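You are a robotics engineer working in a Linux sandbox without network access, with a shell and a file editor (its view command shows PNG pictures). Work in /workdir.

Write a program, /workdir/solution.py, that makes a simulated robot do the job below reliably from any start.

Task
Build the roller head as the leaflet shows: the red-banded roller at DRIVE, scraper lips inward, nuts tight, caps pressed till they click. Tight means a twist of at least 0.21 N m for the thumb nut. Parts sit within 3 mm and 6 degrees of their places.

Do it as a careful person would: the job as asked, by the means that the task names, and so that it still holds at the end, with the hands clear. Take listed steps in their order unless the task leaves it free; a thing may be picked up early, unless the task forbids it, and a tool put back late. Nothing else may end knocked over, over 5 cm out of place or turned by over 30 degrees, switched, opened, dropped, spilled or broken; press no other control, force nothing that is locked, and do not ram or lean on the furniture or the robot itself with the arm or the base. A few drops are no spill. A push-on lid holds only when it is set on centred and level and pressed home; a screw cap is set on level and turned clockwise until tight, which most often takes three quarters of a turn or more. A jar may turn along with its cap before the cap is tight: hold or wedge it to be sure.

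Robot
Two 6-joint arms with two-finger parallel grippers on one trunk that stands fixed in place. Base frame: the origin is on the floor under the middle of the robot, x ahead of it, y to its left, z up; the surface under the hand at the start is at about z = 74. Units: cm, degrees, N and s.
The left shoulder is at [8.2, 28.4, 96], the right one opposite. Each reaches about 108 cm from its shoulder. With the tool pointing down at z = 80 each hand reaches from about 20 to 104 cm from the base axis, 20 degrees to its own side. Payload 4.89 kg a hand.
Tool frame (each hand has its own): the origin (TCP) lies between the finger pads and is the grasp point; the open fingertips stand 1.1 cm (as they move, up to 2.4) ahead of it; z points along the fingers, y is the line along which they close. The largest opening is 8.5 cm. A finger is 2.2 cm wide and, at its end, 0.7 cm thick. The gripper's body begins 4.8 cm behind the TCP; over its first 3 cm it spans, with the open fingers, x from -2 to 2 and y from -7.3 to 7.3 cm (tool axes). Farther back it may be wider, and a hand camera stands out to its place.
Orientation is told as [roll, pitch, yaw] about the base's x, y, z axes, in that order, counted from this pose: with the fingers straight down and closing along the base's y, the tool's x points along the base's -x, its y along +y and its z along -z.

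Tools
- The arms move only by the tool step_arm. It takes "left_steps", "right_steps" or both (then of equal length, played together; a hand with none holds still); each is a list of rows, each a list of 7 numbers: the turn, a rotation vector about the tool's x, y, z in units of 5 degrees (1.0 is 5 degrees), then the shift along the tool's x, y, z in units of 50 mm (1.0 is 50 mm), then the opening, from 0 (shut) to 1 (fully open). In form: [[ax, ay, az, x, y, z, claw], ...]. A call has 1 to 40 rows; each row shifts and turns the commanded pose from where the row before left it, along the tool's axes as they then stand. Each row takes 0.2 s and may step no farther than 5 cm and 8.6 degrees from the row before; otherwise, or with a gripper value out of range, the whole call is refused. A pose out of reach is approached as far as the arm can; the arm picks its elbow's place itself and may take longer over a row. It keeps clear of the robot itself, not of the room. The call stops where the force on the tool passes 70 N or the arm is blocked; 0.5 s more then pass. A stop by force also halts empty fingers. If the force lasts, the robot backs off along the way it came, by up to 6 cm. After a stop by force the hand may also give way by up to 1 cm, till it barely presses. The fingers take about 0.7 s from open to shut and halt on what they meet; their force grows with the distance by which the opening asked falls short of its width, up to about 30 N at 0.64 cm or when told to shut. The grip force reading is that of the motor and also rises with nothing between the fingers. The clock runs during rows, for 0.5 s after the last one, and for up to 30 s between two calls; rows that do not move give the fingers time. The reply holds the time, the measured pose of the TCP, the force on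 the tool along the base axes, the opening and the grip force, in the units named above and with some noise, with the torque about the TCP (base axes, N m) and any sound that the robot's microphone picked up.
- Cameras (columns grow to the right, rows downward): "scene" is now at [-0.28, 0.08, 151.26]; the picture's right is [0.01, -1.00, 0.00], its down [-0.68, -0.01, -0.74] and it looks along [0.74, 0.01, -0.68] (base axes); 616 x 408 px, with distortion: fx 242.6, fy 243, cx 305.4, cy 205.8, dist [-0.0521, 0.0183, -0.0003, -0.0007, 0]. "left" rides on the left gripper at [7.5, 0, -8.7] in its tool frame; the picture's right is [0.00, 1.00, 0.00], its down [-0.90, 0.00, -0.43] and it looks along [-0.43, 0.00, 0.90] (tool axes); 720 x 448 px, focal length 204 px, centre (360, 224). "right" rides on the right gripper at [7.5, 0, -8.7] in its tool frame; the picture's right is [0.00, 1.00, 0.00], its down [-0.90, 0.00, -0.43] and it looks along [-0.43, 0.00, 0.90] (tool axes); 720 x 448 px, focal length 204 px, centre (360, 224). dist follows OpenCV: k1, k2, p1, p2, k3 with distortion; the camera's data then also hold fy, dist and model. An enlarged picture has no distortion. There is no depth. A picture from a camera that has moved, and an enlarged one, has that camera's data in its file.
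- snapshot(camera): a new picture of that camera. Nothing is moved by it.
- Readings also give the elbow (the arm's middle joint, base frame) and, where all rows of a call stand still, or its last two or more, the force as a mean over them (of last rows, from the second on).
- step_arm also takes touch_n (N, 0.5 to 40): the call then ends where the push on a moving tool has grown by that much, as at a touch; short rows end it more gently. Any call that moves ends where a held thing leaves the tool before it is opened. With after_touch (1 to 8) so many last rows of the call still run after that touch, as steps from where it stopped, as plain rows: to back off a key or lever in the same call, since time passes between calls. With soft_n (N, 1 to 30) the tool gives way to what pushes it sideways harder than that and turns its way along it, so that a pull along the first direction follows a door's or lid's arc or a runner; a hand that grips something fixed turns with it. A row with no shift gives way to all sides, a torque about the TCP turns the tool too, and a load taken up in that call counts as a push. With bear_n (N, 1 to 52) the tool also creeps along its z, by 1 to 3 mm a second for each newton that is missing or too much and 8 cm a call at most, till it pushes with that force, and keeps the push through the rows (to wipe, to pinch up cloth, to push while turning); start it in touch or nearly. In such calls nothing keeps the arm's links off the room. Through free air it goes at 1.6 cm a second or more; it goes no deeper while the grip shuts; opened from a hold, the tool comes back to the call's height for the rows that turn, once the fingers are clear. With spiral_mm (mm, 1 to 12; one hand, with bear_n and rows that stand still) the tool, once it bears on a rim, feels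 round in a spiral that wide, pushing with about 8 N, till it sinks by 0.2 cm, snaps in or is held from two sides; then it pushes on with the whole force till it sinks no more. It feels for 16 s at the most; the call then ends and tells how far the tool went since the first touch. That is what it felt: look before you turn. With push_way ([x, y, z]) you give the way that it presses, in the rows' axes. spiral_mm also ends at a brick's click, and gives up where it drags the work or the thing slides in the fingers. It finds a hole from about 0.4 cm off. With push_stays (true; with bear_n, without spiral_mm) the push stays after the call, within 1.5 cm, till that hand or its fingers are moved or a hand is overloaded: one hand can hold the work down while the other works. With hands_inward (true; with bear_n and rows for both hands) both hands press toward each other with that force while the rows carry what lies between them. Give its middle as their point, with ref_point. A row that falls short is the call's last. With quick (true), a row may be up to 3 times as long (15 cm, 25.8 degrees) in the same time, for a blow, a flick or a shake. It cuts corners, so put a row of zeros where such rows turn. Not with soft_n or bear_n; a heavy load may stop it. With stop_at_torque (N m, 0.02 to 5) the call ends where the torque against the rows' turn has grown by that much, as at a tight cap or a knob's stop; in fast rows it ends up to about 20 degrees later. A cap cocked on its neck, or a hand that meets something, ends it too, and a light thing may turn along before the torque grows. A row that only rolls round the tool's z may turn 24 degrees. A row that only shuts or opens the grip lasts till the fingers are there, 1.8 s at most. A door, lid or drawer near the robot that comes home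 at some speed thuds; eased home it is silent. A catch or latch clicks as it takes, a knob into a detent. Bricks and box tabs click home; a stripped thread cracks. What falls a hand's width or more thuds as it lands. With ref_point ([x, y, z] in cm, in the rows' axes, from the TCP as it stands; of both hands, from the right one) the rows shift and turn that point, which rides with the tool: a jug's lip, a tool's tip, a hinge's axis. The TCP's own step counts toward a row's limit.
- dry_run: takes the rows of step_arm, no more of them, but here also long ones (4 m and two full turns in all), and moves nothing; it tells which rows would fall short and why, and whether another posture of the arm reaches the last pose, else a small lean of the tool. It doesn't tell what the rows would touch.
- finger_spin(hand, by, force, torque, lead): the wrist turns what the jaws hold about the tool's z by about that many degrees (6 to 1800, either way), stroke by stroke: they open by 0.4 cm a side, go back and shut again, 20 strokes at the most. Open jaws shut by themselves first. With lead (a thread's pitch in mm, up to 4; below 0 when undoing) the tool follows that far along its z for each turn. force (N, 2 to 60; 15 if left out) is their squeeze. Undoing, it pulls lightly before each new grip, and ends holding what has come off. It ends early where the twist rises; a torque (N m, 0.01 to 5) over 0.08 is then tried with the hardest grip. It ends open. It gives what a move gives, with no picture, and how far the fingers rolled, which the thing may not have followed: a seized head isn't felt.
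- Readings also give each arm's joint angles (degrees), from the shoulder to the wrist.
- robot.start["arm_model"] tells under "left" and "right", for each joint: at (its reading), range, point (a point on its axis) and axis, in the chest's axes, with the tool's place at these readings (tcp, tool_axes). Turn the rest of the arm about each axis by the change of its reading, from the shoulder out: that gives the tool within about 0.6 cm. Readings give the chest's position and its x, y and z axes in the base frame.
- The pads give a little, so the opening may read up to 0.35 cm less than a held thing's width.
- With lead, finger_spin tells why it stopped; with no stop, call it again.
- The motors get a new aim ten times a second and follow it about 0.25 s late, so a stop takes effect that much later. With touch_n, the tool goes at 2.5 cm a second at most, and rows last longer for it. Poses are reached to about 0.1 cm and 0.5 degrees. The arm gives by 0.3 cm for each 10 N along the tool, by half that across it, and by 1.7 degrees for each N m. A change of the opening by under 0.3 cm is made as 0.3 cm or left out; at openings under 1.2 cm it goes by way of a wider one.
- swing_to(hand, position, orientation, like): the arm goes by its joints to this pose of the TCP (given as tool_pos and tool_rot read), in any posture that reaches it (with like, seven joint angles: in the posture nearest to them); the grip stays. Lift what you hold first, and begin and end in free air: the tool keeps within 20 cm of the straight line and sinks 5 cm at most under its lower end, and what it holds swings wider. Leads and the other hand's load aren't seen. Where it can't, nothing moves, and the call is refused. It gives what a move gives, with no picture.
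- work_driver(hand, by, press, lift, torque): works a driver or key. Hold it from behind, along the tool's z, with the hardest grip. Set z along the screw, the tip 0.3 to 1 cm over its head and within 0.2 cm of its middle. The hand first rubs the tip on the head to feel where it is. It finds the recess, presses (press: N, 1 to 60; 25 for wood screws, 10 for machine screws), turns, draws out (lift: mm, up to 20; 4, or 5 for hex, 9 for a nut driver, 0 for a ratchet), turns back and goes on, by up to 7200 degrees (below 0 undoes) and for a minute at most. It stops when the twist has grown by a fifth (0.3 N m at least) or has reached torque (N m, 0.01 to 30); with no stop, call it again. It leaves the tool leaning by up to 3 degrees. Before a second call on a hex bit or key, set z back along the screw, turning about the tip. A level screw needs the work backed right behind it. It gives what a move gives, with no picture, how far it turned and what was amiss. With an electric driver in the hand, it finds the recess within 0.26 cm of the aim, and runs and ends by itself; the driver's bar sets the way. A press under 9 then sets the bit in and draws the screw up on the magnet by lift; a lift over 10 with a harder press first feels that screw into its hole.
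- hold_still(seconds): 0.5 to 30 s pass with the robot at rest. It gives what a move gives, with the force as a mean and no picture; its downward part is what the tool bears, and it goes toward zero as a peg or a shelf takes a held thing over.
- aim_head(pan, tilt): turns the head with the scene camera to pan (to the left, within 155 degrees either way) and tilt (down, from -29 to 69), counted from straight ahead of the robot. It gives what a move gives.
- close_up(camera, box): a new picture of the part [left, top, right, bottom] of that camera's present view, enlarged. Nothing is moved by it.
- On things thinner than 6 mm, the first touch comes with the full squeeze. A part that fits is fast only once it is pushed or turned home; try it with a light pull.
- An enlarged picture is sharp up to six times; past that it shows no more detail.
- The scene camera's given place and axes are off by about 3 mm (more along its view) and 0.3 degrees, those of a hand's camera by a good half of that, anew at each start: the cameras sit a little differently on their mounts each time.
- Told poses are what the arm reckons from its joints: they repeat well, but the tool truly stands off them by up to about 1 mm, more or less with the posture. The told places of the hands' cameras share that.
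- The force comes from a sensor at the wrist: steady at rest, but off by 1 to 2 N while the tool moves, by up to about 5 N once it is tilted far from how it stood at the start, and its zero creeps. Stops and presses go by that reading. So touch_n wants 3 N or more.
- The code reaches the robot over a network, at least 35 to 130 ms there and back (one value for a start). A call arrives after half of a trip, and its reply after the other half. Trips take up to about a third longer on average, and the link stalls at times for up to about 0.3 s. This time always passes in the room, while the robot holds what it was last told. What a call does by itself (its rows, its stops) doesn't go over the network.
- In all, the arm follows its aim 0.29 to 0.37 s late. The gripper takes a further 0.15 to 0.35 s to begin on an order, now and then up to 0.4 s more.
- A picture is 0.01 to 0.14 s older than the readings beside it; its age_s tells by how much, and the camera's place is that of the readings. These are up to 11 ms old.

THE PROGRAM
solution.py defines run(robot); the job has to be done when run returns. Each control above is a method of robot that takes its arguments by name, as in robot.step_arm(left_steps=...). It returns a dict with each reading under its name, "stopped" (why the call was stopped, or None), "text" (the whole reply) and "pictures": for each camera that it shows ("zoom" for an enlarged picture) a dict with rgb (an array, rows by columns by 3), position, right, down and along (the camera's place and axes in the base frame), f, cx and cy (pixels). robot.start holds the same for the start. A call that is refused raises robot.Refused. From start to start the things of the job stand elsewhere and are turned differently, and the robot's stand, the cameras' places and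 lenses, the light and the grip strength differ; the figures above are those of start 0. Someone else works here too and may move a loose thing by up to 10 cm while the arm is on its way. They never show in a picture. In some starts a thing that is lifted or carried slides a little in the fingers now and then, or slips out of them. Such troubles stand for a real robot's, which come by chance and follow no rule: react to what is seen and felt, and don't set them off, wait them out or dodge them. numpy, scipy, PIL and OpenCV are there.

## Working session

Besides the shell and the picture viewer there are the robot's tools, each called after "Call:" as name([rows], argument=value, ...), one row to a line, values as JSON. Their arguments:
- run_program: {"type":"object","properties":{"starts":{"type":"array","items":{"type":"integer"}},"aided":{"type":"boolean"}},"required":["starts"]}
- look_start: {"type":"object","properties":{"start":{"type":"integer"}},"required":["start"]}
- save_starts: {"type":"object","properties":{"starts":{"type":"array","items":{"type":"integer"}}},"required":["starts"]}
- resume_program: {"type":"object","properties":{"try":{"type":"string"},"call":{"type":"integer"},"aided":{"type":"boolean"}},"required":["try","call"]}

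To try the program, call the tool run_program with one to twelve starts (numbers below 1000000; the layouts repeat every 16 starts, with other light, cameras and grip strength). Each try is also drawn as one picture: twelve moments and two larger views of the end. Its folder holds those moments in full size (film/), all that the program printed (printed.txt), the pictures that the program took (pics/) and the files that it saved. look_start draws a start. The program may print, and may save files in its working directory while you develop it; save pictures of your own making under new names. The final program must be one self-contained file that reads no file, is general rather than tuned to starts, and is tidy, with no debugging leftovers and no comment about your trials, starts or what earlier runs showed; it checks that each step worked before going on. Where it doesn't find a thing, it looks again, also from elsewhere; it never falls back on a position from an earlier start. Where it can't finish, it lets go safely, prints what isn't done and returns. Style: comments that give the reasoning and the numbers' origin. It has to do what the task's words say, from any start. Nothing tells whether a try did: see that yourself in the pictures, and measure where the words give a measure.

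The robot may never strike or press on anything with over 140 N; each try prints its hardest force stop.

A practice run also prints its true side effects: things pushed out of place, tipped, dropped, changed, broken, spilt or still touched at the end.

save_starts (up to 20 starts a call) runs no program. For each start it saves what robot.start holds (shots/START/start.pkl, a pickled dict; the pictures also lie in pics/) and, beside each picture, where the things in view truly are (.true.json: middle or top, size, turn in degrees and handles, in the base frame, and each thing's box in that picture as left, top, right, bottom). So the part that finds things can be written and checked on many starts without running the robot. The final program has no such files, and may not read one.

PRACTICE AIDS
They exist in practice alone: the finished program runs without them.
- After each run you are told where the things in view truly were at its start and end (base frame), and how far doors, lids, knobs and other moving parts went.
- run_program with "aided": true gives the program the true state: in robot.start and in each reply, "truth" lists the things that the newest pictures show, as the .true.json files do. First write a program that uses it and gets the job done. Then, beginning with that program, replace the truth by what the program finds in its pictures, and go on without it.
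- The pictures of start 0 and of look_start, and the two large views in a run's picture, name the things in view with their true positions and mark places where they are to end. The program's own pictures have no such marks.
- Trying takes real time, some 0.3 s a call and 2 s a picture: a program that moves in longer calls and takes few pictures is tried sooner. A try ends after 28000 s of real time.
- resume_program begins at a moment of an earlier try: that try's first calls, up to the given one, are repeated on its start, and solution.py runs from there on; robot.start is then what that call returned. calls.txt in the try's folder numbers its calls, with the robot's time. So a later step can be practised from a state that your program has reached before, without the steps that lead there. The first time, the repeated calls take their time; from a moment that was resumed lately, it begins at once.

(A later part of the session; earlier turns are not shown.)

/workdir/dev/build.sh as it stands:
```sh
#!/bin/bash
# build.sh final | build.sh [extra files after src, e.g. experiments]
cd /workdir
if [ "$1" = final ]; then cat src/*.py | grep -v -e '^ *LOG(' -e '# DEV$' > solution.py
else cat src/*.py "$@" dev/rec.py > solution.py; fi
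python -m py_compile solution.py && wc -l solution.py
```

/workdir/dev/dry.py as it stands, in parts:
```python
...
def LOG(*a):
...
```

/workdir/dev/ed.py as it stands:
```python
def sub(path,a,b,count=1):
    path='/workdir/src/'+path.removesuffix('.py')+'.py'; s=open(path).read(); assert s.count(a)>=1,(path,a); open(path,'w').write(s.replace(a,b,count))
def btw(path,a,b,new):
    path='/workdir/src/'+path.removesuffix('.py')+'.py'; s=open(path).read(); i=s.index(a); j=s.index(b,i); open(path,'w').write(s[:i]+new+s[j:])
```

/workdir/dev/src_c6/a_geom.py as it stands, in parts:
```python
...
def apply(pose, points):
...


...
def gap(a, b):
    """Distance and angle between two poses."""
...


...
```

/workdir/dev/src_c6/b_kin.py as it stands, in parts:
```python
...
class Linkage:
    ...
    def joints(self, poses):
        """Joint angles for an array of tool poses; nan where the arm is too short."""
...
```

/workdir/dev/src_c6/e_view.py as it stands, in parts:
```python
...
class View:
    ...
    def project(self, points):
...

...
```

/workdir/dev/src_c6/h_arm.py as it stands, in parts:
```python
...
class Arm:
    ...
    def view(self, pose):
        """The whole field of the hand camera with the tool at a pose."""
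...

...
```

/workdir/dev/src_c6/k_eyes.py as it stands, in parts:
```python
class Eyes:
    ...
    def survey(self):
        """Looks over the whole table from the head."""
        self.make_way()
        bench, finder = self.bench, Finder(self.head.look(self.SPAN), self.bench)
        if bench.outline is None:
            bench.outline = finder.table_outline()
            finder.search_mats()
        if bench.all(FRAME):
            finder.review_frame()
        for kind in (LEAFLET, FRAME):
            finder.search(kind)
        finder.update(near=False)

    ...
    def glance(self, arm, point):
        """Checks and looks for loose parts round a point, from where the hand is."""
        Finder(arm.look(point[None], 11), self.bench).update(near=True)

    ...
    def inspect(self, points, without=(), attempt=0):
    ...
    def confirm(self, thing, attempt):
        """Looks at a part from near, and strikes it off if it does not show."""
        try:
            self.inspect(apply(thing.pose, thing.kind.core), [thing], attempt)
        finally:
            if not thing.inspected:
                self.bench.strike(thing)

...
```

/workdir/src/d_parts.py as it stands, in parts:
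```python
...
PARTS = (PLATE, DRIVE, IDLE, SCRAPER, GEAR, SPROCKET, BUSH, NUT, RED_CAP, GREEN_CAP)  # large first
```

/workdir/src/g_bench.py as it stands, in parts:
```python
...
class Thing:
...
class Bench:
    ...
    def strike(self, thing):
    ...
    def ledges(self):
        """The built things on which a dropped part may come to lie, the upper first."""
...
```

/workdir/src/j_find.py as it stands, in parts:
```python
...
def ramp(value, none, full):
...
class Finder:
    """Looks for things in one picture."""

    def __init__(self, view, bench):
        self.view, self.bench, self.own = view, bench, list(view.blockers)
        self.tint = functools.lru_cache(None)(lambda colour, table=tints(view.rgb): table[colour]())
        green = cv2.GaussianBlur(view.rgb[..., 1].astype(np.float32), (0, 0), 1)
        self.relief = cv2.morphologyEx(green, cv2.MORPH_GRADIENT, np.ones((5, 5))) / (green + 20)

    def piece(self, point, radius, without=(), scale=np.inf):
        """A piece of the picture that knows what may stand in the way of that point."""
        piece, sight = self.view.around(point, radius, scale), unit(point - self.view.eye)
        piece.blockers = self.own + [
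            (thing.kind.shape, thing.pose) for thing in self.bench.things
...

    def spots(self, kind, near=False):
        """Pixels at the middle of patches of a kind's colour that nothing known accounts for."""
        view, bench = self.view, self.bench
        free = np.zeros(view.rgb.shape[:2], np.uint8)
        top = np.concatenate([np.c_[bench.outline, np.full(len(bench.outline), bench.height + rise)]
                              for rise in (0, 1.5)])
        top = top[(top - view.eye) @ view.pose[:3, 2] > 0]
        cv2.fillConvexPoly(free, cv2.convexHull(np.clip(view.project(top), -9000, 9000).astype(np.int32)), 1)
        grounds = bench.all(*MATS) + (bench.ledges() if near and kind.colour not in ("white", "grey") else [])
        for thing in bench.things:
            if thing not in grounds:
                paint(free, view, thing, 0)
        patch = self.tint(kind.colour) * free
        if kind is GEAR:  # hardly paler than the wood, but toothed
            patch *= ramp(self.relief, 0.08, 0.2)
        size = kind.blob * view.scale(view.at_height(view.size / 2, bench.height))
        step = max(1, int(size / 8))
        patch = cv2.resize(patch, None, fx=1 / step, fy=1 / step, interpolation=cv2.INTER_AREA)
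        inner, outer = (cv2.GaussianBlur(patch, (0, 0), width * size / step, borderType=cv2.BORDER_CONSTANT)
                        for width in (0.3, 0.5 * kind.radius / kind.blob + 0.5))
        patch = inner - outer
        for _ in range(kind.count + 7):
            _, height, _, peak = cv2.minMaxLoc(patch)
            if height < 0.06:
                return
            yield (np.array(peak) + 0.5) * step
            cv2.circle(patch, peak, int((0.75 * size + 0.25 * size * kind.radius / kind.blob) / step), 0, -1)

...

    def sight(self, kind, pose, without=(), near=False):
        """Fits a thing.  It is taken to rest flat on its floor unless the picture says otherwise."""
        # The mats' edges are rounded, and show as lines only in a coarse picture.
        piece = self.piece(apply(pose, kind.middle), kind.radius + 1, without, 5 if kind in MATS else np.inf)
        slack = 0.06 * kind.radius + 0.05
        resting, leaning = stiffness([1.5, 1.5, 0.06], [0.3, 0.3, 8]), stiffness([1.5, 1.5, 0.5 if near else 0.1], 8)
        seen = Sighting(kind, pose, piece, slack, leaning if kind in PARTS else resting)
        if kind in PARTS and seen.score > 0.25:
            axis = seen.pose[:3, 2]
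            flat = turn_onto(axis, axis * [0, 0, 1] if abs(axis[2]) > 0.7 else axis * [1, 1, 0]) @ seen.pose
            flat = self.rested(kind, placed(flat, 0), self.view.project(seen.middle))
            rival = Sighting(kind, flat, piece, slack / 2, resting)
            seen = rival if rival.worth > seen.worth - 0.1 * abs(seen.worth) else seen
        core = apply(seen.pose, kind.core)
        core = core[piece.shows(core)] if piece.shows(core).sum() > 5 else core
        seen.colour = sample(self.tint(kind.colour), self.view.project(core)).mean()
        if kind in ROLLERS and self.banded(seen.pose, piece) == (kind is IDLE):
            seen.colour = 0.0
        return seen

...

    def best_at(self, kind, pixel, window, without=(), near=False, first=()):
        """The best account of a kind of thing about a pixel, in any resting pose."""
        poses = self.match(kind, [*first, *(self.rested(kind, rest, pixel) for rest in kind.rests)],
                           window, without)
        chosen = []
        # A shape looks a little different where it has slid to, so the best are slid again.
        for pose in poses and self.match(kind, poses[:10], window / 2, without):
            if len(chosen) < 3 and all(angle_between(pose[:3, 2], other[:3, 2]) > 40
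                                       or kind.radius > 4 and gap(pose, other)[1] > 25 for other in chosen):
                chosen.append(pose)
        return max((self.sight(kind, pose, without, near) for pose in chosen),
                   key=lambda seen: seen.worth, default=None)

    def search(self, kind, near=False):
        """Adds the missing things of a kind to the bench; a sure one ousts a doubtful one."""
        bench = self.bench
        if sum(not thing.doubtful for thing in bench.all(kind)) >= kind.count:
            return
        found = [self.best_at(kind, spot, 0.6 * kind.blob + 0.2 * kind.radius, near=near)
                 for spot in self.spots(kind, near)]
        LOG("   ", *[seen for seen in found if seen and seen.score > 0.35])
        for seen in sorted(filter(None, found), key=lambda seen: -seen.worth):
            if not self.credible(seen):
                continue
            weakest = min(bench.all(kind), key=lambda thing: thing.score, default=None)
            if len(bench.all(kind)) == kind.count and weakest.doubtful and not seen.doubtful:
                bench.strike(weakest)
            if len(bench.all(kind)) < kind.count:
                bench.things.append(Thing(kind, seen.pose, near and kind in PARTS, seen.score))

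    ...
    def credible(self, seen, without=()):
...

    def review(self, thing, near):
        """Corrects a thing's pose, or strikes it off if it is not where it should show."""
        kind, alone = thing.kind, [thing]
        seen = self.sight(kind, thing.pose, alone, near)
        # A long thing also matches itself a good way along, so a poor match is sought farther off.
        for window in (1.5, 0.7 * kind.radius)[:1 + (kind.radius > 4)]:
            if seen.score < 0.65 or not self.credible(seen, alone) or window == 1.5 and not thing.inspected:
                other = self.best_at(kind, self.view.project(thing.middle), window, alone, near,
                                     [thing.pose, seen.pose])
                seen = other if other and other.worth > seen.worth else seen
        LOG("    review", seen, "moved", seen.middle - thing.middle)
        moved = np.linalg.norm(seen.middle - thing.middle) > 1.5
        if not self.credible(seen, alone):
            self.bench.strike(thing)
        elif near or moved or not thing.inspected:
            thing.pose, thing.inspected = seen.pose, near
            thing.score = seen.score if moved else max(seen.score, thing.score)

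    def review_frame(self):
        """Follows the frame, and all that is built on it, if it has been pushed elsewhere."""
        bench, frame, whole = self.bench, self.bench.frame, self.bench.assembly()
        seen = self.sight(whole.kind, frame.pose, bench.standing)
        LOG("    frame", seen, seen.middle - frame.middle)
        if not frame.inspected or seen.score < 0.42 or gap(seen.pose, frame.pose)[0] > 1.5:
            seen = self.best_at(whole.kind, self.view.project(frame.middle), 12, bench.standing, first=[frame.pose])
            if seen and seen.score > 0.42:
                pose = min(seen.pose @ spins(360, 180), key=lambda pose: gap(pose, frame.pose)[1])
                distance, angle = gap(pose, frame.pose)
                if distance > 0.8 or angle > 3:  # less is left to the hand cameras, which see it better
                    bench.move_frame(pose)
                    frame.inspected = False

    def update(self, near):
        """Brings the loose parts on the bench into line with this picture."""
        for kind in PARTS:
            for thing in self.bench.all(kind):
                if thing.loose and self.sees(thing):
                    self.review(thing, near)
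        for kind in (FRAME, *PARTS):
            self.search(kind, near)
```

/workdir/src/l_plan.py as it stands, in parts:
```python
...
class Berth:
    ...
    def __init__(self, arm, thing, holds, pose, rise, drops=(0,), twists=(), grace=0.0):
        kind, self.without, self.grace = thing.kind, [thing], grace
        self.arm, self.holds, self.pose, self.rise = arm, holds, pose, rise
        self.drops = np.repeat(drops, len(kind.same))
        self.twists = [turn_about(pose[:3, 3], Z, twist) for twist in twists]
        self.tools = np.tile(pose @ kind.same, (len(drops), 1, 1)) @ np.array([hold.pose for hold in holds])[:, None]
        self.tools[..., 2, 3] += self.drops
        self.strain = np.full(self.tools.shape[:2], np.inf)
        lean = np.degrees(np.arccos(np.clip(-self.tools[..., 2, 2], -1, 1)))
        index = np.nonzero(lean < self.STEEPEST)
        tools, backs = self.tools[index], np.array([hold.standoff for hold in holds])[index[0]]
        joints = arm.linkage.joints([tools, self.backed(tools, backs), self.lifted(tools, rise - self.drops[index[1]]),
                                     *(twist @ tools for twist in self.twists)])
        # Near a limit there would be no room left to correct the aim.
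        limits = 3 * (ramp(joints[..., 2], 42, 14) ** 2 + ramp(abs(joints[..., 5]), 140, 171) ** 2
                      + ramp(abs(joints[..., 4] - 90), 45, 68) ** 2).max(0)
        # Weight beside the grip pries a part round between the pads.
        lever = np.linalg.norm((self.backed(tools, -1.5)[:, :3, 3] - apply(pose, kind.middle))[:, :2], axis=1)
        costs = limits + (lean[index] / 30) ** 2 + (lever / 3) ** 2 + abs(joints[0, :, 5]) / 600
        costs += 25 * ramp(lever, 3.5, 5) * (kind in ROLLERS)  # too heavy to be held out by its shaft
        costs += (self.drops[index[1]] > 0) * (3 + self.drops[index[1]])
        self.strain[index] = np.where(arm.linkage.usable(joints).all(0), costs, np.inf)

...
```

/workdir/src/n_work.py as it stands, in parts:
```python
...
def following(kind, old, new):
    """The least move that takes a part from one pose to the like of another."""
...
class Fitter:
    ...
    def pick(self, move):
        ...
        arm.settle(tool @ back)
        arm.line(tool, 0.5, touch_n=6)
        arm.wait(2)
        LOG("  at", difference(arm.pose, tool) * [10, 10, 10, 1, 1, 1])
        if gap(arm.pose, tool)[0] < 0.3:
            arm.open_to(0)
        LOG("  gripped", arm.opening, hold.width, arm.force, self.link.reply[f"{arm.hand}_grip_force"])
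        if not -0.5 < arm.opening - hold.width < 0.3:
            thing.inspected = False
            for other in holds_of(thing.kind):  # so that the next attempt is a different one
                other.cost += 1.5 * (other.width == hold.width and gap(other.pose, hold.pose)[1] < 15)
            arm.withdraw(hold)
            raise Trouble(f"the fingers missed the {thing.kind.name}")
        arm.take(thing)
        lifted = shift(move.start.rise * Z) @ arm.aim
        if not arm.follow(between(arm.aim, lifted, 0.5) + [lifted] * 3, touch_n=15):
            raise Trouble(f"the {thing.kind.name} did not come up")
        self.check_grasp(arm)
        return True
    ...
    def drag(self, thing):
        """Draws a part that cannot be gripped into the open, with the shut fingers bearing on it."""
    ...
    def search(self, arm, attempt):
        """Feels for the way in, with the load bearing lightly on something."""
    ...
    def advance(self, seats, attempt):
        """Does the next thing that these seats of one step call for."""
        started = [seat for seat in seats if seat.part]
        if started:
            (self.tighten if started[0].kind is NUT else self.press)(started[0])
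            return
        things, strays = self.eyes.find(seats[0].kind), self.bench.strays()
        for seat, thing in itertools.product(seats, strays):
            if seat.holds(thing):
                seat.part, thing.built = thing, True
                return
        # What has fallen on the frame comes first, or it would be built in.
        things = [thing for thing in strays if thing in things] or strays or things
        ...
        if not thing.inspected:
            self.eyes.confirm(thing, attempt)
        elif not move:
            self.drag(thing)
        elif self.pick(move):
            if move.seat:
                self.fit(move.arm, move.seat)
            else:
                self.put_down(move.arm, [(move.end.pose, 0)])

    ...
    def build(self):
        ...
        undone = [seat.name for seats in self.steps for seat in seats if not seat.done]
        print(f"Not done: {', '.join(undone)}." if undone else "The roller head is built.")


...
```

```bash
cd /workdir; export OPENBLAS_NUM_THREADS=1; cat > /tmp/e.py <<'EOF'
exec(open('/workdir/dev/ed.py').read())
sub('j_find','''    """Looks for things in one picture."""

    def __init__(self, view, bench):
        self.view, self.bench, self.own = view, bench, list(view.blockers)
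''','''    """Looks for things in one picture: from the head, or from a hand that is near some focus."""

    def __init__(self, view, bench, focus=None):
        self.view, self.bench, self.own = view, bench, list(view.blockers)
        self.focus, self.near = focus, focus is not None
''')
sub('j_find','def spots(self, kind, near=False):','def spots(self, kind):')
sub('j_find','(bench.ledges() if near and','(bench.ledges() if self.near and')
sub('j_find','def sight(self, kind, pose, without=(), near=False):','def sight(self, kind, pose, without=()):')
sub('j_find','0.5 if near else 0.1','0.5 if self.near else 0.1')
sub('j_find','without=(), near=False, first=()):','without=(), first=()):')
sub('j_find','self.sight(kind, pose, without, near)','self.sight(kind, pose, without)')
sub('j_find','def search(self, kind, near=False):','def search(self, kind):')
sub('j_find','''0.2 * kind.radius, near=near)
                 for spot in self.spots(kind, near)]''','''0.2 * kind.radius) for spot in self.spots(kind)]''')
sub('j_find','Thing(kind, seen.pose, near and kind in PARTS, seen.score)','Thing(kind, seen.pose, self.settles(seen), seen.score)')
btw('j_find','    def review(self, thing, near):','    def review_frame(self):','''    def settles(self, seen):
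        """Whether a part's pose can be relied on: seen from near, and either clearly or head on."""
        return self.near and seen.kind in PARTS and (
            not seen.doubtful or np.linalg.norm(seen.middle - self.focus) < 5)

    def review(self, thing):
        """Corrects a thing's pose, or strikes it off if it is not where it should show."""
        kind, alone = thing.kind, [thing]
        seen = self.sight(kind, thing.pose, alone)
        # A shape also matches a bit of itself a good way off, so a poor match is sought farther.
        for window in (1.5, max(3.0, 0.7 * kind.radius)):
            if seen.score < 0.65 or not self.credible(seen, alone) or window == 1.5 and not thing.inspected:
                other = self.best_at(kind, self.view.project(thing.middle), window, alone, [thing.pose, seen.pose])
                seen = max(filter(None, (seen, other)), key=lambda seen: (self.credible(seen, alone), seen.worth))
        LOG("    review", seen, "moved", seen.middle - thing.middle)
        moved = np.linalg.norm(seen.middle - thing.middle) > 1.5
        if not self.credible(seen, alone):
            self.bench.strike(thing)
        elif self.settles(seen) or moved or not thing.inspected:
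            thing.pose, thing.inspected = seen.pose, self.settles(seen)
            thing.score = seen.score if moved else max(seen.score, thing.score)

''')
sub('j_find','def update(self, near):','def update(self):')
sub('j_find','self.review(thing, near)','self.review(thing)')
sub('j_find','self.search(kind, near)','self.search(kind)')
sub('k_eyes','finder.update(near=False)','finder.update()')
sub('k_eyes','self.bench).update(near=True)','self.bench, point).update()')
sub('k_eyes','''        try:
            self.inspect(apply(thing.pose, thing.kind.core), [thing], attempt)''','''        thing.inspected = False
        try:
            self.inspect(apply(thing.pose, thing.kind.core), [thing], attempt)''')
sub('n_work','''        elif not move:
            self.drag(thing)
''','''        elif not move:
            believed = thing.pose
            self.eyes.confirm(thing, attempt)  # it may only seem to lie badly
            if thing.inspected and max(gap(following(thing.kind, believed, thing.pose) @ believed, believed) / np.array([0.5, 10])) < 1:
                self.drag(thing)
''')
sub('l_plan','''        limits = 3 * (ramp(joints[..., 2], 42, 14) ** 2 + ramp(abs(joints[..., 5]), 140, 171) ** 2
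''','''        limits = 3 * (ramp(joints[..., 2], 42, 14) ** 2 + 2 * ramp(joints[..., 2], 17, 14) + ramp(abs(joints[..., 5]), 140, 171) ** 2
''')
EOF
python /tmp/e.py; cat dev/th.py;  (python dev/dry.py 0 1 2 3 4 6 7 8 > /tmp/d1.txt 2>&1 &  python dev/dry.py 9 10 11 12 13 14 15 > /tmp/d2.txt 2>&1; wait); cat /tmp/d1.txt /tmp/d2.txt | paste - - | sed 's/The roller head is //' | cut -c1-220
```

```text
exec(open('dev/env.py').read())
VERB=len(sys.argv)>1 and sys.argv[1]=='v'
def LOG(*a):
    if VERB: print(*a)
ims=[]
for d in sorted(glob.glob('runs/00[89]*')):
    if len(sys.argv)>2 and d[-2:] not in sys.argv[2:]: continue
    T,S=loadviews(d[5:]); v=S[0]['view']; b=Bench(); t0=time.time()
    f=Finder(v,b); b.outline=f.table_outline()
    f.search_mats(); [f.search(k) for k in (LEAFLET,FRAME,*PARTS)]
    t1=time.time()
    for e in S:
        if e['tag']!='wide': continue
        n=set(map(id,b.things))
        Finder(e['view'],b).update(True)
        if n!=set(map(id,b.things)): print('   changed',e['hand'],e['tool'][:3,3],len(n),len(b.things))
        ims.append(overlay(e['view'],[(t.kind.shape,t.pose) for t in b.things if t.kind not in FIXTURES]))
    out=[];err=[]
    for t in b.things:
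        if t.kind in FIXTURES: continue
        c=apply(t.pose,(t.kind.hull.min(0)+t.kind.hull.max(0))/2); m=[q for q in T if KINDS[q['name']] is t.kind]
        q=min(m,key=lambda q:np.linalg.norm(q['centre']-c),default=None)
        if q and t.inspected and np.linalg.norm(q['centre']-c)<3: err.append(c-q['centre'])
        if q and t.inspected and (np.linalg.norm(q['centre']-c)>.6 or abs(q['tilt']-t.tilt)>4): out.append(f"{t.kind.name} {c.round(1)} tilt {t.tilt:.0f} vs {q['centre']} {q['tilt']}")
    print(d[-2:],f'{t1-t0:.1f}s {time.time()-t1:.1f}s','missing',[k.name for k in (*FIXTURES,FRAME,*PARTS) if len(b.all(k))<k.count],len(err),np.std(err,0),out)
grid(ims[:8],2,size=(720,448))
== 0 built.	   t435 cpu17 slow5 troubles 0 [] ['0/240', '0/240']
== 1 built.	   t437 cpu38 slow4 troubles 0 ['idle roller:12.8 relay'] ['0/240', '10/152']
== 2 built.	   t409 cpu11 slow3 troubles 0 ['drive roller:13.6'] ['0/240', '0/240']
== 3 built.	   t445 cpu13 slow3 troubles 0 ['drive roller:2.3 relay', 'scraper:0.2 relay'] ['0/240', '10/168']
== 4 built.	   t397 cpu9 slow3 troubles 0 ['scraper:9.2'] ['0/240', '10/104']
== 6 built.	   t425 cpu21 slow4 troubles 0 ['scraper:0.3 relay', 'scraper:10.7', 'bush:7.5'] ['10/136', '10/64']
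== 7 built.	   t457 cpu28 slow3 troubles 0 ['idle roller:3.4 relay', 'idle roller:10.2', 'scraper:8.7'] ['0/240', '0/240']
== 8 built.	   t442 cpu11 slow7 troubles 0 ['scraper:0.1 relay', 'sprocket:7.2'] ['0/240', '10/128']
== 9 built.	   t452 cpu18 slow3 troubles 0 ['scraper:0.1 relay'] ['0/240', '10/160']
== 10 built.	   t438 cpu17 slow2 troubles 0 ['scraper:0.3 relay'] ['0/240', '20/72']
== 11 built.	   t435 cpu10 slow3 troubles 0 ['drive roller:7.4', 'scraper:8.1'] ['0/240', '20/64']
== 12 built.	   t438 cpu12 slow3 troubles 0 ['scraper:6.5 relay'] ['0/240', '20/136']
== 13 built.	   t511 cpu20 slow4 troubles 0 ['idle roller:1.6 relay', 'idle roller:7.8', 'plate:28.5 relay', 'bush:8.1 relay', 'gear:7.5'] ['0/240', '20/72']
== 14 built.	   t470 cpu18 slow2 troubles 0 ['bush:10.8 relay', 'bush:5.5 relay', 'green cap:12.9'] ['0/240', '20/112']
== 15 built.	   t443 cpu11 slow4 troubles 0 ['idle roller:8.1', 'scraper:0.1 relay'] ['0/240', '10/136']
```

```bash
cd /workdir; export OPENBLAS_NUM_THREADS=1; cat > /tmp/e.py <<'EOF'
exec(open('/workdir/dev/ed.py').read())
sub('n_work','believed = thing.pose\n','believed = thing.middle\n')
sub('n_work','''max(gap(following(thing.kind, believed, thing.pose) @ believed, believed) / np.array([0.5, 10])) < 1:''','''np.linalg.norm(thing.middle - believed) < 0.5:''')
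EOF
python /tmp/e.py; sed -i "s/Finder(e\['view'\],b).update(True)/Finder(e['view'],b,e['view'].at_height(e['view'].size\/2,75)).update()/" dev/th.py dev/mkb.py; python dev/th.py 2>&1 | grep -v changed | cut -c1-220; dev/build.sh dev/drop.py
```

```text
18 8.1s 3.0s missing [] 13 [0.15 0.09 0.05] []
17 7.7s 3.7s missing [] 14 [0.14 0.06 0.15] ['scraper [80.4 22.6 79. ] tilt 1 vs [80.0, 22.6, 79.6] 0']
19 7.8s 4.2s missing [] 13 [0.05 0.05 0.14] ['bush [80.3 32.1 74.6] tilt 4 vs [80.3, 32.2, 74.9] 0']
21 7.7s 3.4s missing ['bush'] 11 [0.05 0.05 0.04] []
22 7.8s 3.1s missing [] 11 [0.07 0.08 0.03] []
23 8.1s 2.6s missing [] 12 [0.13 0.13 0.08] []
27 8.1s 3.6s missing [] 13 [0.06 0.16 0.07] []
28 8.1s 2.5s missing [] 10 [0.18 0.06 0.14] []
29 8.9s 6.0s missing [] 12 [0.11 0.08 0.09] []
30 8.8s 4.0s missing [] 14 [0.12 0.06 0.24] ['sprocket [ 91.8 -17.1  74. ] tilt 1 vs [91.5, -17.2, 74.7] 0', 'bush [ 77.4 -13.5  74.3] tilt 7 vs [77.2, -13.5, 74.9] 0']
31 8.4s 4.0s missing [] 13 [0.11 0.19 0.27] ['nut [ 68.7 -25.2  75.6] tilt 1 vs [68.7, -25.2, 74.8] 0']
2794 solution.py
```

Call:
run_program(starts=[80,82,83,87,92,86,88,89], aided=true)

```text
start 80: the program ran to its end; ended at 2140 s after 1099 calls; force stops 0; side effects: head gear0 on the floor; picture: runs/022_start80/film.png
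truly, at the start (base frame, cm): roller head frame middle [83.6, 3.6, 81.3], turned -92.0 degrees; bronze bush middle [74.9, 47.8, 74.9], turned -94.0 degrees; bronze bush middle [76.9, 16.8, 74.9], turned -173.0 degrees; bronze bush middle [78.1, 38.8, 75.7], turned 80.0 degrees; bronze bush middle [69.4, 28.9, 74.9], turned -98.0 degrees; idle roller middle [90.1, 44.8, 82.3], turned 27.0 degrees; roller scraper middle [84.2, 39.6, 79.6], turned -90.0 degrees; nylon gear middle [70.9, 4.6, 74.7], turned 125.0 degrees; drive roller middle [101.7, 35.9, 82.2], turned 124.0 degrees; roller scraper middle [83.8, 34.2, 79.6], turned 28.0 degrees; nylon gear middle [85.2, -25.8, 75.5], turned -80.0 degrees; bearing plate middle [93.7, -24.5, 76.3], turned -90.0 degrees; chain sprocket middle [83.8, -44.3, 74.7], turned 35.0 degrees; thumb nut middle [78.7, -14.6, 75.6], turned -32.0 degrees; green shaft cap middle [68.8, -24.3, 74.7], turned 66.0 degrees; thumb nut middle [75.5, -5.0, 74.8], turned 2.0 degrees
truly, at the end (base frame, cm): roller head frame middle [83.6, 3.6, 81.3], turned -92.0 degrees; bronze bush middle [83.5, 1.0, 87.1], turned 174.0 degrees; bronze bush middle [83.7, 6.2, 76.1], turned 155.0 degrees; bronze bush middle [83.7, 6.2, 87.1], turned 123.0 degrees; bronze bush middle [83.5, 1.0, 76.1], turned -132.0 degrees; idle roller middle [83.7, 6.2, 82.9], turned -63.0 degrees; roller scraper middle [83.9, 10.8, 81.0], turned -92.0 degrees; nylon gear middle [61.9, 32.9, 0.7], turned 169.0 degrees; drive roller middle [83.5, 1.0, 83.6], turned -93.0 degrees; roller scraper middle [83.3, -3.5, 81.0], turned 87.0 degrees; nylon gear middle [83.7, 6.2, 88.7], turned 28.0 degrees; bearing plate middle [83.6, 3.6, 86.7], turned -92.0 degrees; chain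 sprocket middle [83.8, -44.3, 74.7], turned 35.0 degrees; thumb nut middle [83.2, -4.4, 88.0], turned -11.0 degrees; green shaft cap middle [68.8, -24.3, 74.7], turned 66.0 degrees; thumb nut middle [83.9, 11.6, 88.0], turned -114.0 degrees
Trouble: the drive roller slipped out of the fingers.
Trouble: the frame is not where the head saw it.
Trouble: the scraper slipped out of the fingers.
Trouble: the nut slipped out of the fingers.
Trouble: no gear is to be seen.
Not done: gear at the DRIVE end, sprocket at the DRIVE end, red cap at the DRIVE end, green cap at the IDLE end.

start 82: the program ran to its end; ended at 2214 s after 1178 calls; force stops 0; side effects: head sprocket on the floor; picture: runs/022_start82/film.png
truly, at the start (base frame, cm): roller head frame middle [76.6, 0.1, 81.3], turned 151.0 degrees; bronze bush middle [77.2, 37.0, 75.7], turned -96.0 degrees; bronze bush middle [98.4, 30.7, 74.9], turned -111.0 degrees; bronze bush middle [76.4, 21.1, 75.7], turned -143.0 degrees; bronze bush middle [64.2, 32.9, 74.9], turned 7.0 degrees; idle roller middle [95.7, 41.6, 81.5], turned -109.0 degrees; roller scraper middle [79.3, 44.4, 78.8], turned 22.0 degrees; nylon gear middle [89.3, -51.1, 74.7], turned 154.0 degrees; drive roller middle [97.2, 15.6, 76.5], turned -173.0 degrees; roller scraper middle [75.7, 31.3, 79.6], turned 89.0 degrees; nylon gear middle [78.2, -34.4, 75.5], turned -11.0 degrees; bearing plate middle [88.7, -29.5, 76.3], turned -90.0 degrees; chain sprocket middle [69.5, -40.0, 75.5], turned 9.0 degrees; thumb nut middle [72.8, -12.2, 74.8], turned 37.0 degrees; green shaft cap middle [64.0, -30.7, 74.7], turned 102.0 degrees; thumb nut middle [62.6, -22.7, 74.8], turned -53.0 degrees
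truly, at the end (base frame, cm): roller head frame middle [76.6, 0.1, 81.3], turned 151.0 degrees; bronze bush middle [74.3, 1.4, 87.1], turned 178.0 degrees; bronze bush middle [78.9, -1.1, 87.1], turned -139.0 degrees; bronze bush middle [74.3, 1.3, 76.1], turned -173.0 degrees; bronze bush middle [78.9, -1.1, 76.1], turned 25.0 degrees; idle roller middle [78.9, -1.1, 82.9], turned -149.0 degrees; roller scraper middle [82.8, -3.3, 81.0], turned 152.0 degrees; nylon gear middle [74.4, 1.3, 88.7], turned 126.0 degrees; drive roller middle [74.4, 1.3, 83.6], turned 121.0 degrees; roller scraper middle [70.4, 3.5, 81.0], turned -29.0 degrees; nylon gear middle [78.9, -1.1, 88.7], turned -59.0 degrees; bearing plate middle [76.6, 0.1, 86.7], turned -29.0 degrees; chain sprocket middle [67.1, 6.1, 0.7], turned -165.0 degrees; thumb nut middle [69.6, 3.9, 88.0], turned 10.0 degrees; green shaft cap middle [64.0, -30.7, 74.7], turned 102.0 degrees; thumb nut middle [83.6, -3.8, 88.0], turned -62.0 degrees
Trouble: the bush slipped out of the fingers.
Trouble: the plate slipped out of the fingers.
Trouble: the sprocket slipped out of the fingers.
Trouble: the sprocket is no longer where it was.
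Trouble: no sprocket is to be seen.
Trouble: the frame is not where the head saw it.
Not done: sprocket at the DRIVE end, red cap at the DRIVE end, green cap at the IDLE end.

start 83: the program ran to its end; ended at 2049 s after 1196 calls; force stops 0; side effects: none; picture: runs/022_start83/film.png
truly, at the start (base frame, cm): roller head frame middle [80.7, -12.8, 81.3], turned -176.0 degrees; bronze bush middle [64.3, -1.0, 74.9], turned 52.0 degrees; bronze bush middle [76.2, 5.5, 75.7], turned -68.0 degrees; bronze bush middle [73.1, 18.9, 75.7], turned 120.0 degrees; bronze bush middle [80.3, 32.2, 74.9], turned 101.0 degrees; idle roller middle [97.4, 16.9, 81.5], turned 180.0 degrees; roller scraper middle [85.4, 28.5, 79.6], turned -78.0 degrees; nylon gear middle [92.5, -24.2, 75.1], turned 115.0 degrees; drive roller middle [93.0, -7.0, 76.5], turned -166.0 degrees; roller scraper middle [84.5, 13.1, 79.6], turned 113.0 degrees; nylon gear middle [81.0, -40.9, 75.5], turned -75.0 degrees; bearing plate middle [88.7, -39.5, 76.3], turned -90.0 degrees; chain sprocket middle [83.9, -55.3, 74.7], turned 160.0 degrees; thumb nut middle [65.3, -21.4, 74.8], turned 174.0 degrees; green shaft cap middle [73.5, -41.1, 75.5], turned 18.0 degrees; thumb nut middle [64.5, -32.2, 74.8], turned -66.0 degrees
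truly, at the end (base frame, cm): roller head frame middle [80.7, -12.8, 81.3], turned -176.0 degrees; bronze bush middle [83.3, -12.6, 76.1], turned 63.0 degrees; bronze bush middle [78.1, -13.0, 76.1], turned -65.0 degrees; bronze bush middle [78.0, -13.0, 87.1], turned 110.0 degrees; idle roller middle [83.3, -12.6, 82.9], turned 138.0 degrees; roller scraper middle [87.8, -12.3, 81.0], turned -176.0 degrees; nylon gear middle [78.1, -13.0, 88.7], turned 130.0 degrees; drive roller middle [78.1, -13.0, 83.6], turned 43.0 degrees; roller scraper middle [73.6, -13.2, 81.0], turned 3.0 degrees; nylon gear middle [83.3, -12.6, 88.7], turned -41.0 degrees; bearing plate middle [80.7, -12.8, 86.7], turned 4.0 degrees; chain sprocket middle [78.0, -13.0, 90.1], turned -137.0 degrees; thumb nut middle [72.7, -13.3, 88.0], turned 165.0 degrees; green shaft cap middle [73.5, -41.1, 75.5], turned 18.0 degrees; thumb nut middle [88.7, -12.3, 88.0], turned -60.0 degrees; red shaft cap middle [78.0, -13.0, 91.7], turned -78.0 degrees
Trouble: the bush slipped out of the fingers.
Trouble: the idle roller slipped out of the fingers.
Trouble: the scraper slipped out of the fingers.
Trouble: the gear slipped out of the fingers.
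Trouble: the red cap at the DRIVE end did not go home.
Trouble: the frame is not where the head saw it.
Not done: red cap at the DRIVE end, green cap at the IDLE end.

start 87: the program ran to its end; ended at 2380 s after 1264 calls; force stops 0; side effects: none; picture: runs/022_start87/film.png
truly, at the start (base frame, cm): roller head frame middle [81.7, -3.8, 81.3], turned -89.0 degrees; bronze bush middle [64.2, 13.2, 74.9], turned 39.0 degrees; bronze bush middle [96.0, 3.4, 74.9], turned 83.0 degrees; bronze bush middle [66.4, 35.9, 74.9], turned -36.0 degrees; bronze bush middle [65.3, 24.1, 74.9], turned 87.0 degrees; idle roller middle [106.9, 39.3, 76.5], turned -58.0 degrees; roller scraper middle [86.3, 34.7, 79.6], turned 83.0 degrees; nylon gear middle [69.7, 0.9, 74.7], turned 116.0 degrees; drive roller middle [101.7, 30.1, 76.5], turned 20.0 degrees; roller scraper middle [78.7, 27.7, 79.6], turned -143.0 degrees; nylon gear middle [79.1, -37.7, 75.5], turned -88.0 degrees; bearing plate middle [89.1, -36.9, 76.3], turned -88.0 degrees; chain sprocket middle [71.1, -51.3, 75.3], turned -26.0 degrees; thumb nut middle [68.5, -10.1, 74.8], turned -179.0 degrees; green shaft cap middle [62.0, -31.1, 74.7], turned 75.0 degrees; thumb nut middle [70.5, -34.7, 75.6], turned -88.0 degrees
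truly, at the end (base frame, cm): roller head frame middle [81.7, -3.8, 81.3], turned -89.0 degrees; bronze bush middle [81.7, -1.2, 76.1], turned 40.0 degrees; bronze bush middle [81.7, -6.5, 87.1], turned -177.0 degrees; bronze bush middle [81.7, -1.3, 87.1], turned -141.0 degrees; bronze bush middle [81.7, -6.5, 76.1], turned 85.0 degrees; idle roller middle [81.7, -1.2, 82.9], turned -74.0 degrees; roller scraper middle [81.8, -11.0, 81.0], turned 89.0 degrees; nylon gear middle [81.7, -6.5, 88.7], turned 62.0 degrees; drive roller middle [81.7, -6.5, 83.6], turned -120.0 degrees; roller scraper middle [81.6, 3.3, 81.0], turned -89.0 degrees; nylon gear middle [81.7, -1.2, 88.7], turned 17.0 degrees; bearing plate middle [81.7, -3.9, 86.7], turned -90.0 degrees; chain sprocket middle [81.8, -6.5, 90.1], turned 60.0 degrees; thumb nut middle [81.6, 4.2, 88.0], turned -178.0 degrees; green shaft cap middle [62.0, -31.1, 74.7], turned 75.0 degrees; thumb nut middle [81.8, -11.8, 88.0], turned -98.0 degrees
Trouble: the bush slipped out of the fingers.
Trouble: the drive roller slipped out of the fingers.
Trouble: the scraper slipped out of the fingers.
Trouble: the plate slipped out of the fingers.
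Trouble: the sprocket slipped out of the fingers.
Trouble: the red cap slipped out of the fingers.
Trouble: the frame is not where the head saw it.
Not done: red cap at the DRIVE end, green cap at the IDLE end.

start 92: the program ran to its end; ended at 1932 s after 1203 calls; force stops 0; side effects: none; picture: runs/022_start92/film.png
truly, at the start (base frame, cm): roller head frame middle [84.5, 7.9, 81.3], turned -158.0 degrees; bronze bush middle [72.7, 21.0, 74.9], turned -154.0 degrees; bronze bush middle [96.2, 56.1, 74.9], turned -113.0 degrees; bronze bush middle [69.7, 28.8, 74.9], turned 69.0 degrees; bronze bush middle [78.6, 57.8, 74.9], turned 67.0 degrees; idle roller middle [101.5, 43.8, 81.5], turned 81.0 degrees; roller scraper middle [90.3, 56.4, 75.9], turned -13.0 degrees; nylon gear middle [101.4, -22.7, 75.1], turned -96.0 degrees; drive roller middle [94.8, 28.6, 83.0], turned -26.0 degrees; roller scraper middle [87.7, 39.8, 79.6], turned -4.0 degrees; nylon gear middle [81.4, -22.8, 75.5], turned 115.0 degrees; bearing plate middle [93.7, -19.5, 76.3], turned -90.0 degrees; chain sprocket middle [83.7, -12.5, 75.5], turned 34.0 degrees; thumb nut middle [69.7, -1.1, 74.8], turned 49.0 degrees; green shaft cap middle [70.4, -24.4, 74.7], turned -46.0 degrees; thumb nut middle [71.4, -19.8, 75.1], turned 161.0 degrees
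truly, at the end (base frame, cm): roller head frame middle [84.5, 7.9, 81.3], turned -158.0 degrees; bronze bush middle [82.1, 6.9, 76.1], turned -177.0 degrees; bronze bush middle [86.9, 8.9, 87.1], turned -136.0 degrees; bronze bush middle [86.9, 8.9, 76.1], turned 52.0 degrees; bronze bush middle [82.1, 6.9, 87.1], turned 40.0 degrees; idle roller middle [86.9, 8.9, 82.9], turned 96.0 degrees; roller scraper middle [91.1, 10.5, 81.0], turned -158.0 degrees; nylon gear middle [82.1, 6.9, 88.7], turned -41.0 degrees; drive roller middle [82.1, 6.8, 83.6], turned -39.0 degrees; roller scraper middle [77.8, 5.2, 81.0], turned 22.0 degrees; nylon gear middle [86.9, 8.9, 88.7], turned -175.0 degrees; bearing plate middle [84.4, 7.9, 86.7], turned -157.0 degrees; chain sprocket middle [82.1, 6.8, 90.1], turned 50.0 degrees; thumb nut middle [77.1, 4.8, 88.0], turned 31.0 degrees; green shaft cap middle [70.4, -24.4, 74.7], turned -46.0 degrees; thumb nut middle [91.9, 10.9, 88.0], turned -120.0 degrees
Trouble: the bush slipped out of the fingers.
Trouble: the nut slipped out of the fingers.
Trouble: the nut is no longer where it was.
Trouble: the nut has shifted in the fingers.
Trouble: no way to press on the red cap.
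Trouble: the frame is not where the head saw it.
Not done: red cap at the DRIVE end, green cap at the IDLE end.

start 86: the program ran to its end; ended at 1503 s after 865 calls; force stops 0; side effects: none; picture: runs/022_start86/film.png
truly, at the start (base frame, cm): roller head frame middle [90.1, -8.2, 81.3], turned -59.0 degrees; bronze bush middle [98.0, 38.4, 74.9], turned 14.0 degrees; bronze bush middle [69.1, 12.1, 74.9], turned 22.0 degrees; bronze bush middle [70.5, 19.9, 74.9], turned 93.0 degrees; idle roller middle [94.2, 29.0, 82.5], turned -90.0 degrees; roller scraper middle [82.6, 36.4, 79.6], turned 59.0 degrees; nylon gear middle [74.9, 2.9, 74.7], turned -130.0 degrees; drive roller middle [103.6, 25.8, 82.2], turned -93.0 degrees; roller scraper middle [84.2, 18.6, 79.6], turned -90.0 degrees; nylon gear middle [84.7, -31.5, 75.5], turned 33.0 degrees; bearing plate middle [93.7, -34.5, 76.3], turned -90.0 degrees; chain sprocket middle [86.7, -49.7, 74.7], turned 90.0 degrees; thumb nut middle [74.7, -8.7, 74.8], turned 98.0 degrees; green shaft cap middle [76.3, -37.2, 75.5], turned -169.0 degrees; thumb nut middle [76.9, -28.1, 75.6], turned -48.0 degrees; red shaft cap middle [69.1, -44.8, 74.7], turned -155.0 degrees
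truly, at the end (base frame, cm): roller head frame middle [88.1, -4.8, 81.3], turned -59.0 degrees; bronze bush middle [89.4, -7.0, 87.1], turned 1.0 degrees; bronze bush middle [86.7, -2.6, 87.1], turned -78.0 degrees; bronze bush middle [86.7, -2.5, 76.1], turned 29.0 degrees; bronze bush middle [89.4, -7.0, 76.1], turned 105.0 degrees; idle roller middle [86.7, -2.5, 82.9], turned -123.0 degrees; roller scraper middle [91.7, -10.9, 81.0], turned 121.0 degrees; nylon gear middle [74.9, 2.9, 74.7], turned -130.0 degrees; drive roller middle [89.4, -7.1, 83.6], turned -119.0 degrees; roller scraper middle [84.5, 1.4, 81.0], turned -59.0 degrees; nylon gear middle [84.7, -31.5, 75.5], turned 33.0 degrees; bearing plate middle [88.1, -4.8, 86.7], turned 121.0 degrees; chain sprocket middle [86.7, -49.7, 74.7], turned 90.0 degrees; thumb nut middle [84.0, 2.1, 88.7], turned 64.0 degrees; green shaft cap middle [76.3, -37.2, 75.5], turned -169.0 degrees; thumb nut middle [76.9, -28.1, 75.6], turned -48.0 degrees
Trouble: the bush slipped out of the fingers.
Trouble: the scraper slipped out of the fingers.
Trouble: a pose is out of reach.
Trouble: the nut at the IDLE end is not in its place.
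Trouble: the frame is not where the head saw it.
Trouble: the nut did not come up.
Trouble: the arm was stopped on its way.
Not done: nut at the DRIVE end, nut at the IDLE end, gear at the IDLE end, gear at the DRIVE end, sprocket at the DRIVE end, red cap at the DRIVE end, green cap at the IDLE end.

start 88: the program ran to its end; ended at 1761 s after 1009 calls; force stops 0; side effects: head gear0 on the floor; picture: runs/022_start88/film.png
truly, at the start (base frame, cm): roller head frame middle [86.7, -5.5, 81.3], turned -90.0 degrees; bronze bush middle [71.6, -1.4, 74.9], turned -138.0 degrees; bronze bush middle [96.1, 20.3, 75.7], turned -59.0 degrees; bronze bush middle [73.3, -8.5, 74.9], turned -24.0 degrees; bronze bush middle [94.2, 33.7, 75.7], turned -42.0 degrees; idle roller middle [103.5, 24.7, 81.5], turned -87.0 degrees; roller scraper middle [85.2, 34.6, 79.6], turned -58.0 degrees; nylon gear middle [70.6, -16.1, 74.7], turned 107.0 degrees; drive roller middle [95.4, 11.0, 82.2], turned -41.0 degrees; roller scraper middle [86.7, 21.3, 79.6], turned -79.0 degrees; nylon gear middle [84.2, -34.3, 75.5], turned 36.0 degrees; bearing plate middle [95.2, -37.5, 76.3], turned -86.0 degrees; chain sprocket middle [97.1, -8.2, 74.7], turned -128.0 degrees; thumb nut middle [78.8, -19.9, 74.8], turned -129.0 degrees; green shaft cap middle [80.8, -43.3, 75.5], turned 173.0 degrees; thumb nut middle [69.1, -34.5, 74.8], turned -6.0 degrees
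truly, at the end (base frame, cm): roller head frame middle [86.7, -5.5, 81.3], turned -90.0 degrees; bronze bush middle [86.7, -8.1, 76.1], turned -121.0 degrees; bronze bush middle [86.8, -2.9, 87.1], turned -89.0 degrees; bronze bush middle [86.7, -2.9, 76.1], turned 96.0 degrees; bronze bush middle [86.7, -8.2, 87.1], turned -102.0 degrees; idle roller middle [86.7, -2.9, 82.9], turned -135.0 degrees; roller scraper middle [86.8, -12.7, 81.0], turned 90.0 degrees; nylon gear middle [58.9, -26.0, 0.7], turned 173.0 degrees; drive roller middle [86.7, -8.2, 83.6], turned -60.0 degrees; roller scraper middle [86.7, 1.6, 81.0], turned -89.0 degrees; nylon gear middle [84.2, -34.3, 75.5], turned 36.0 degrees; bearing plate middle [86.8, -5.6, 86.7], turned 90.0 degrees; chain sprocket middle [97.1, -8.2, 74.7], turned -128.0 degrees; thumb nut middle [86.7, -13.5, 88.0], turned -144.0 degrees; green shaft cap middle [80.8, -43.3, 75.5], turned 173.0 degrees; thumb nut middle [74.5, 17.8, 76.1], turned -47.0 degrees
Trouble: the bush slipped out of the fingers.
Trouble: the fingers missed the bush.
Trouble: the bush is no longer where it was.
Trouble: the idle roller slipped out of the fingers.
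Trouble: the plate slipped out of the fingers.
Trouble: the nut slipped out of the fingers.
Trouble: the nut has shifted in the fingers.
Trouble: the frame has moved.
Trouble: the frame is not where the head saw it.
Not done: nut at the IDLE end, gear at the IDLE end, gear at the DRIVE end, sprocket at the DRIVE end, red cap at the DRIVE end, green cap at the IDLE end.

start 89: the program ran to its end; ended at 1842 s after 1061 calls; force stops 0; side effects: none; picture: runs/022_start89/film.png
truly, at the start (base frame, cm): roller head frame middle [86.3, -1.2, 81.3], turned 84.0 degrees; bronze bush middle [71.2, 9.3, 74.9], turned 57.0 degrees; bronze bush middle [68.4, 45.3, 74.9], turned -35.0 degrees; bronze bush middle [75.0, -0.8, 74.9], turned -71.0 degrees; bronze bush middle [66.9, -7.0, 74.9], turned 80.0 degrees; idle roller middle [94.8, 32.9, 81.5], turned -175.0 degrees; roller scraper middle [76.8, 38.7, 79.6], turned 18.0 degrees; nylon gear middle [75.3, -50.1, 74.7], turned -82.0 degrees; drive roller middle [98.2, 25.7, 82.2], turned 107.0 degrees; roller scraper middle [83.4, 29.0, 79.6], turned -50.0 degrees; nylon gear middle [76.6, -33.7, 75.5], turned -87.0 degrees; bearing plate middle [88.7, -29.5, 76.3], turned -90.0 degrees; chain sprocket middle [101.5, -29.0, 74.7], turned -7.0 degrees; thumb nut middle [74.1, -16.8, 75.6], turned 146.0 degrees; green shaft cap middle [64.1, -31.2, 74.7], turned 95.0 degrees; thumb nut middle [65.1, -21.8, 74.8], turned -127.0 degrees
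truly, at the end (base frame, cm): roller head frame middle [86.3, -1.2, 81.3], turned 84.0 degrees; bronze bush middle [86.0, -3.7, 76.1], turned 55.0 degrees; bronze bush middle [86.5, 1.4, 87.1], turned -70.0 degrees; bronze bush middle [86.5, 1.4, 76.1], turned -118.0 degrees; bronze bush middle [86.0, -3.8, 87.1], turned 91.0 degrees; idle roller middle [86.0, -3.7, 82.9], turned 144.0 degrees; roller scraper middle [85.5, -8.2, 81.0], turned 83.0 degrees; nylon gear middle [86.5, 1.4, 88.7], turned -9.0 degrees; drive roller middle [86.6, 1.4, 83.6], turned 84.0 degrees; roller scraper middle [87.0, 5.9, 81.0], turned -96.0 degrees; nylon gear middle [86.0, -3.7, 88.7], turned -126.0 degrees; bearing plate middle [86.3, -1.2, 86.7], turned 84.0 degrees; chain sprocket middle [86.5, 1.4, 90.1], turned -5.0 degrees; thumb nut middle [85.4, -9.1, 88.0], turned 129.0 degrees; green shaft cap middle [86.0, -3.7, 90.2], turned -156.0 degrees; thumb nut middle [87.1, 6.8, 88.0], turned -156.0 degrees
Trouble: the bush slipped out of the fingers.
Trouble: the idle roller slipped out of the fingers.
Trouble: the gear slipped out of the fingers.
Trouble: the sprocket slipped out of the fingers.
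Trouble: the green cap slipped out of the fingers.
The roller head is built.
```

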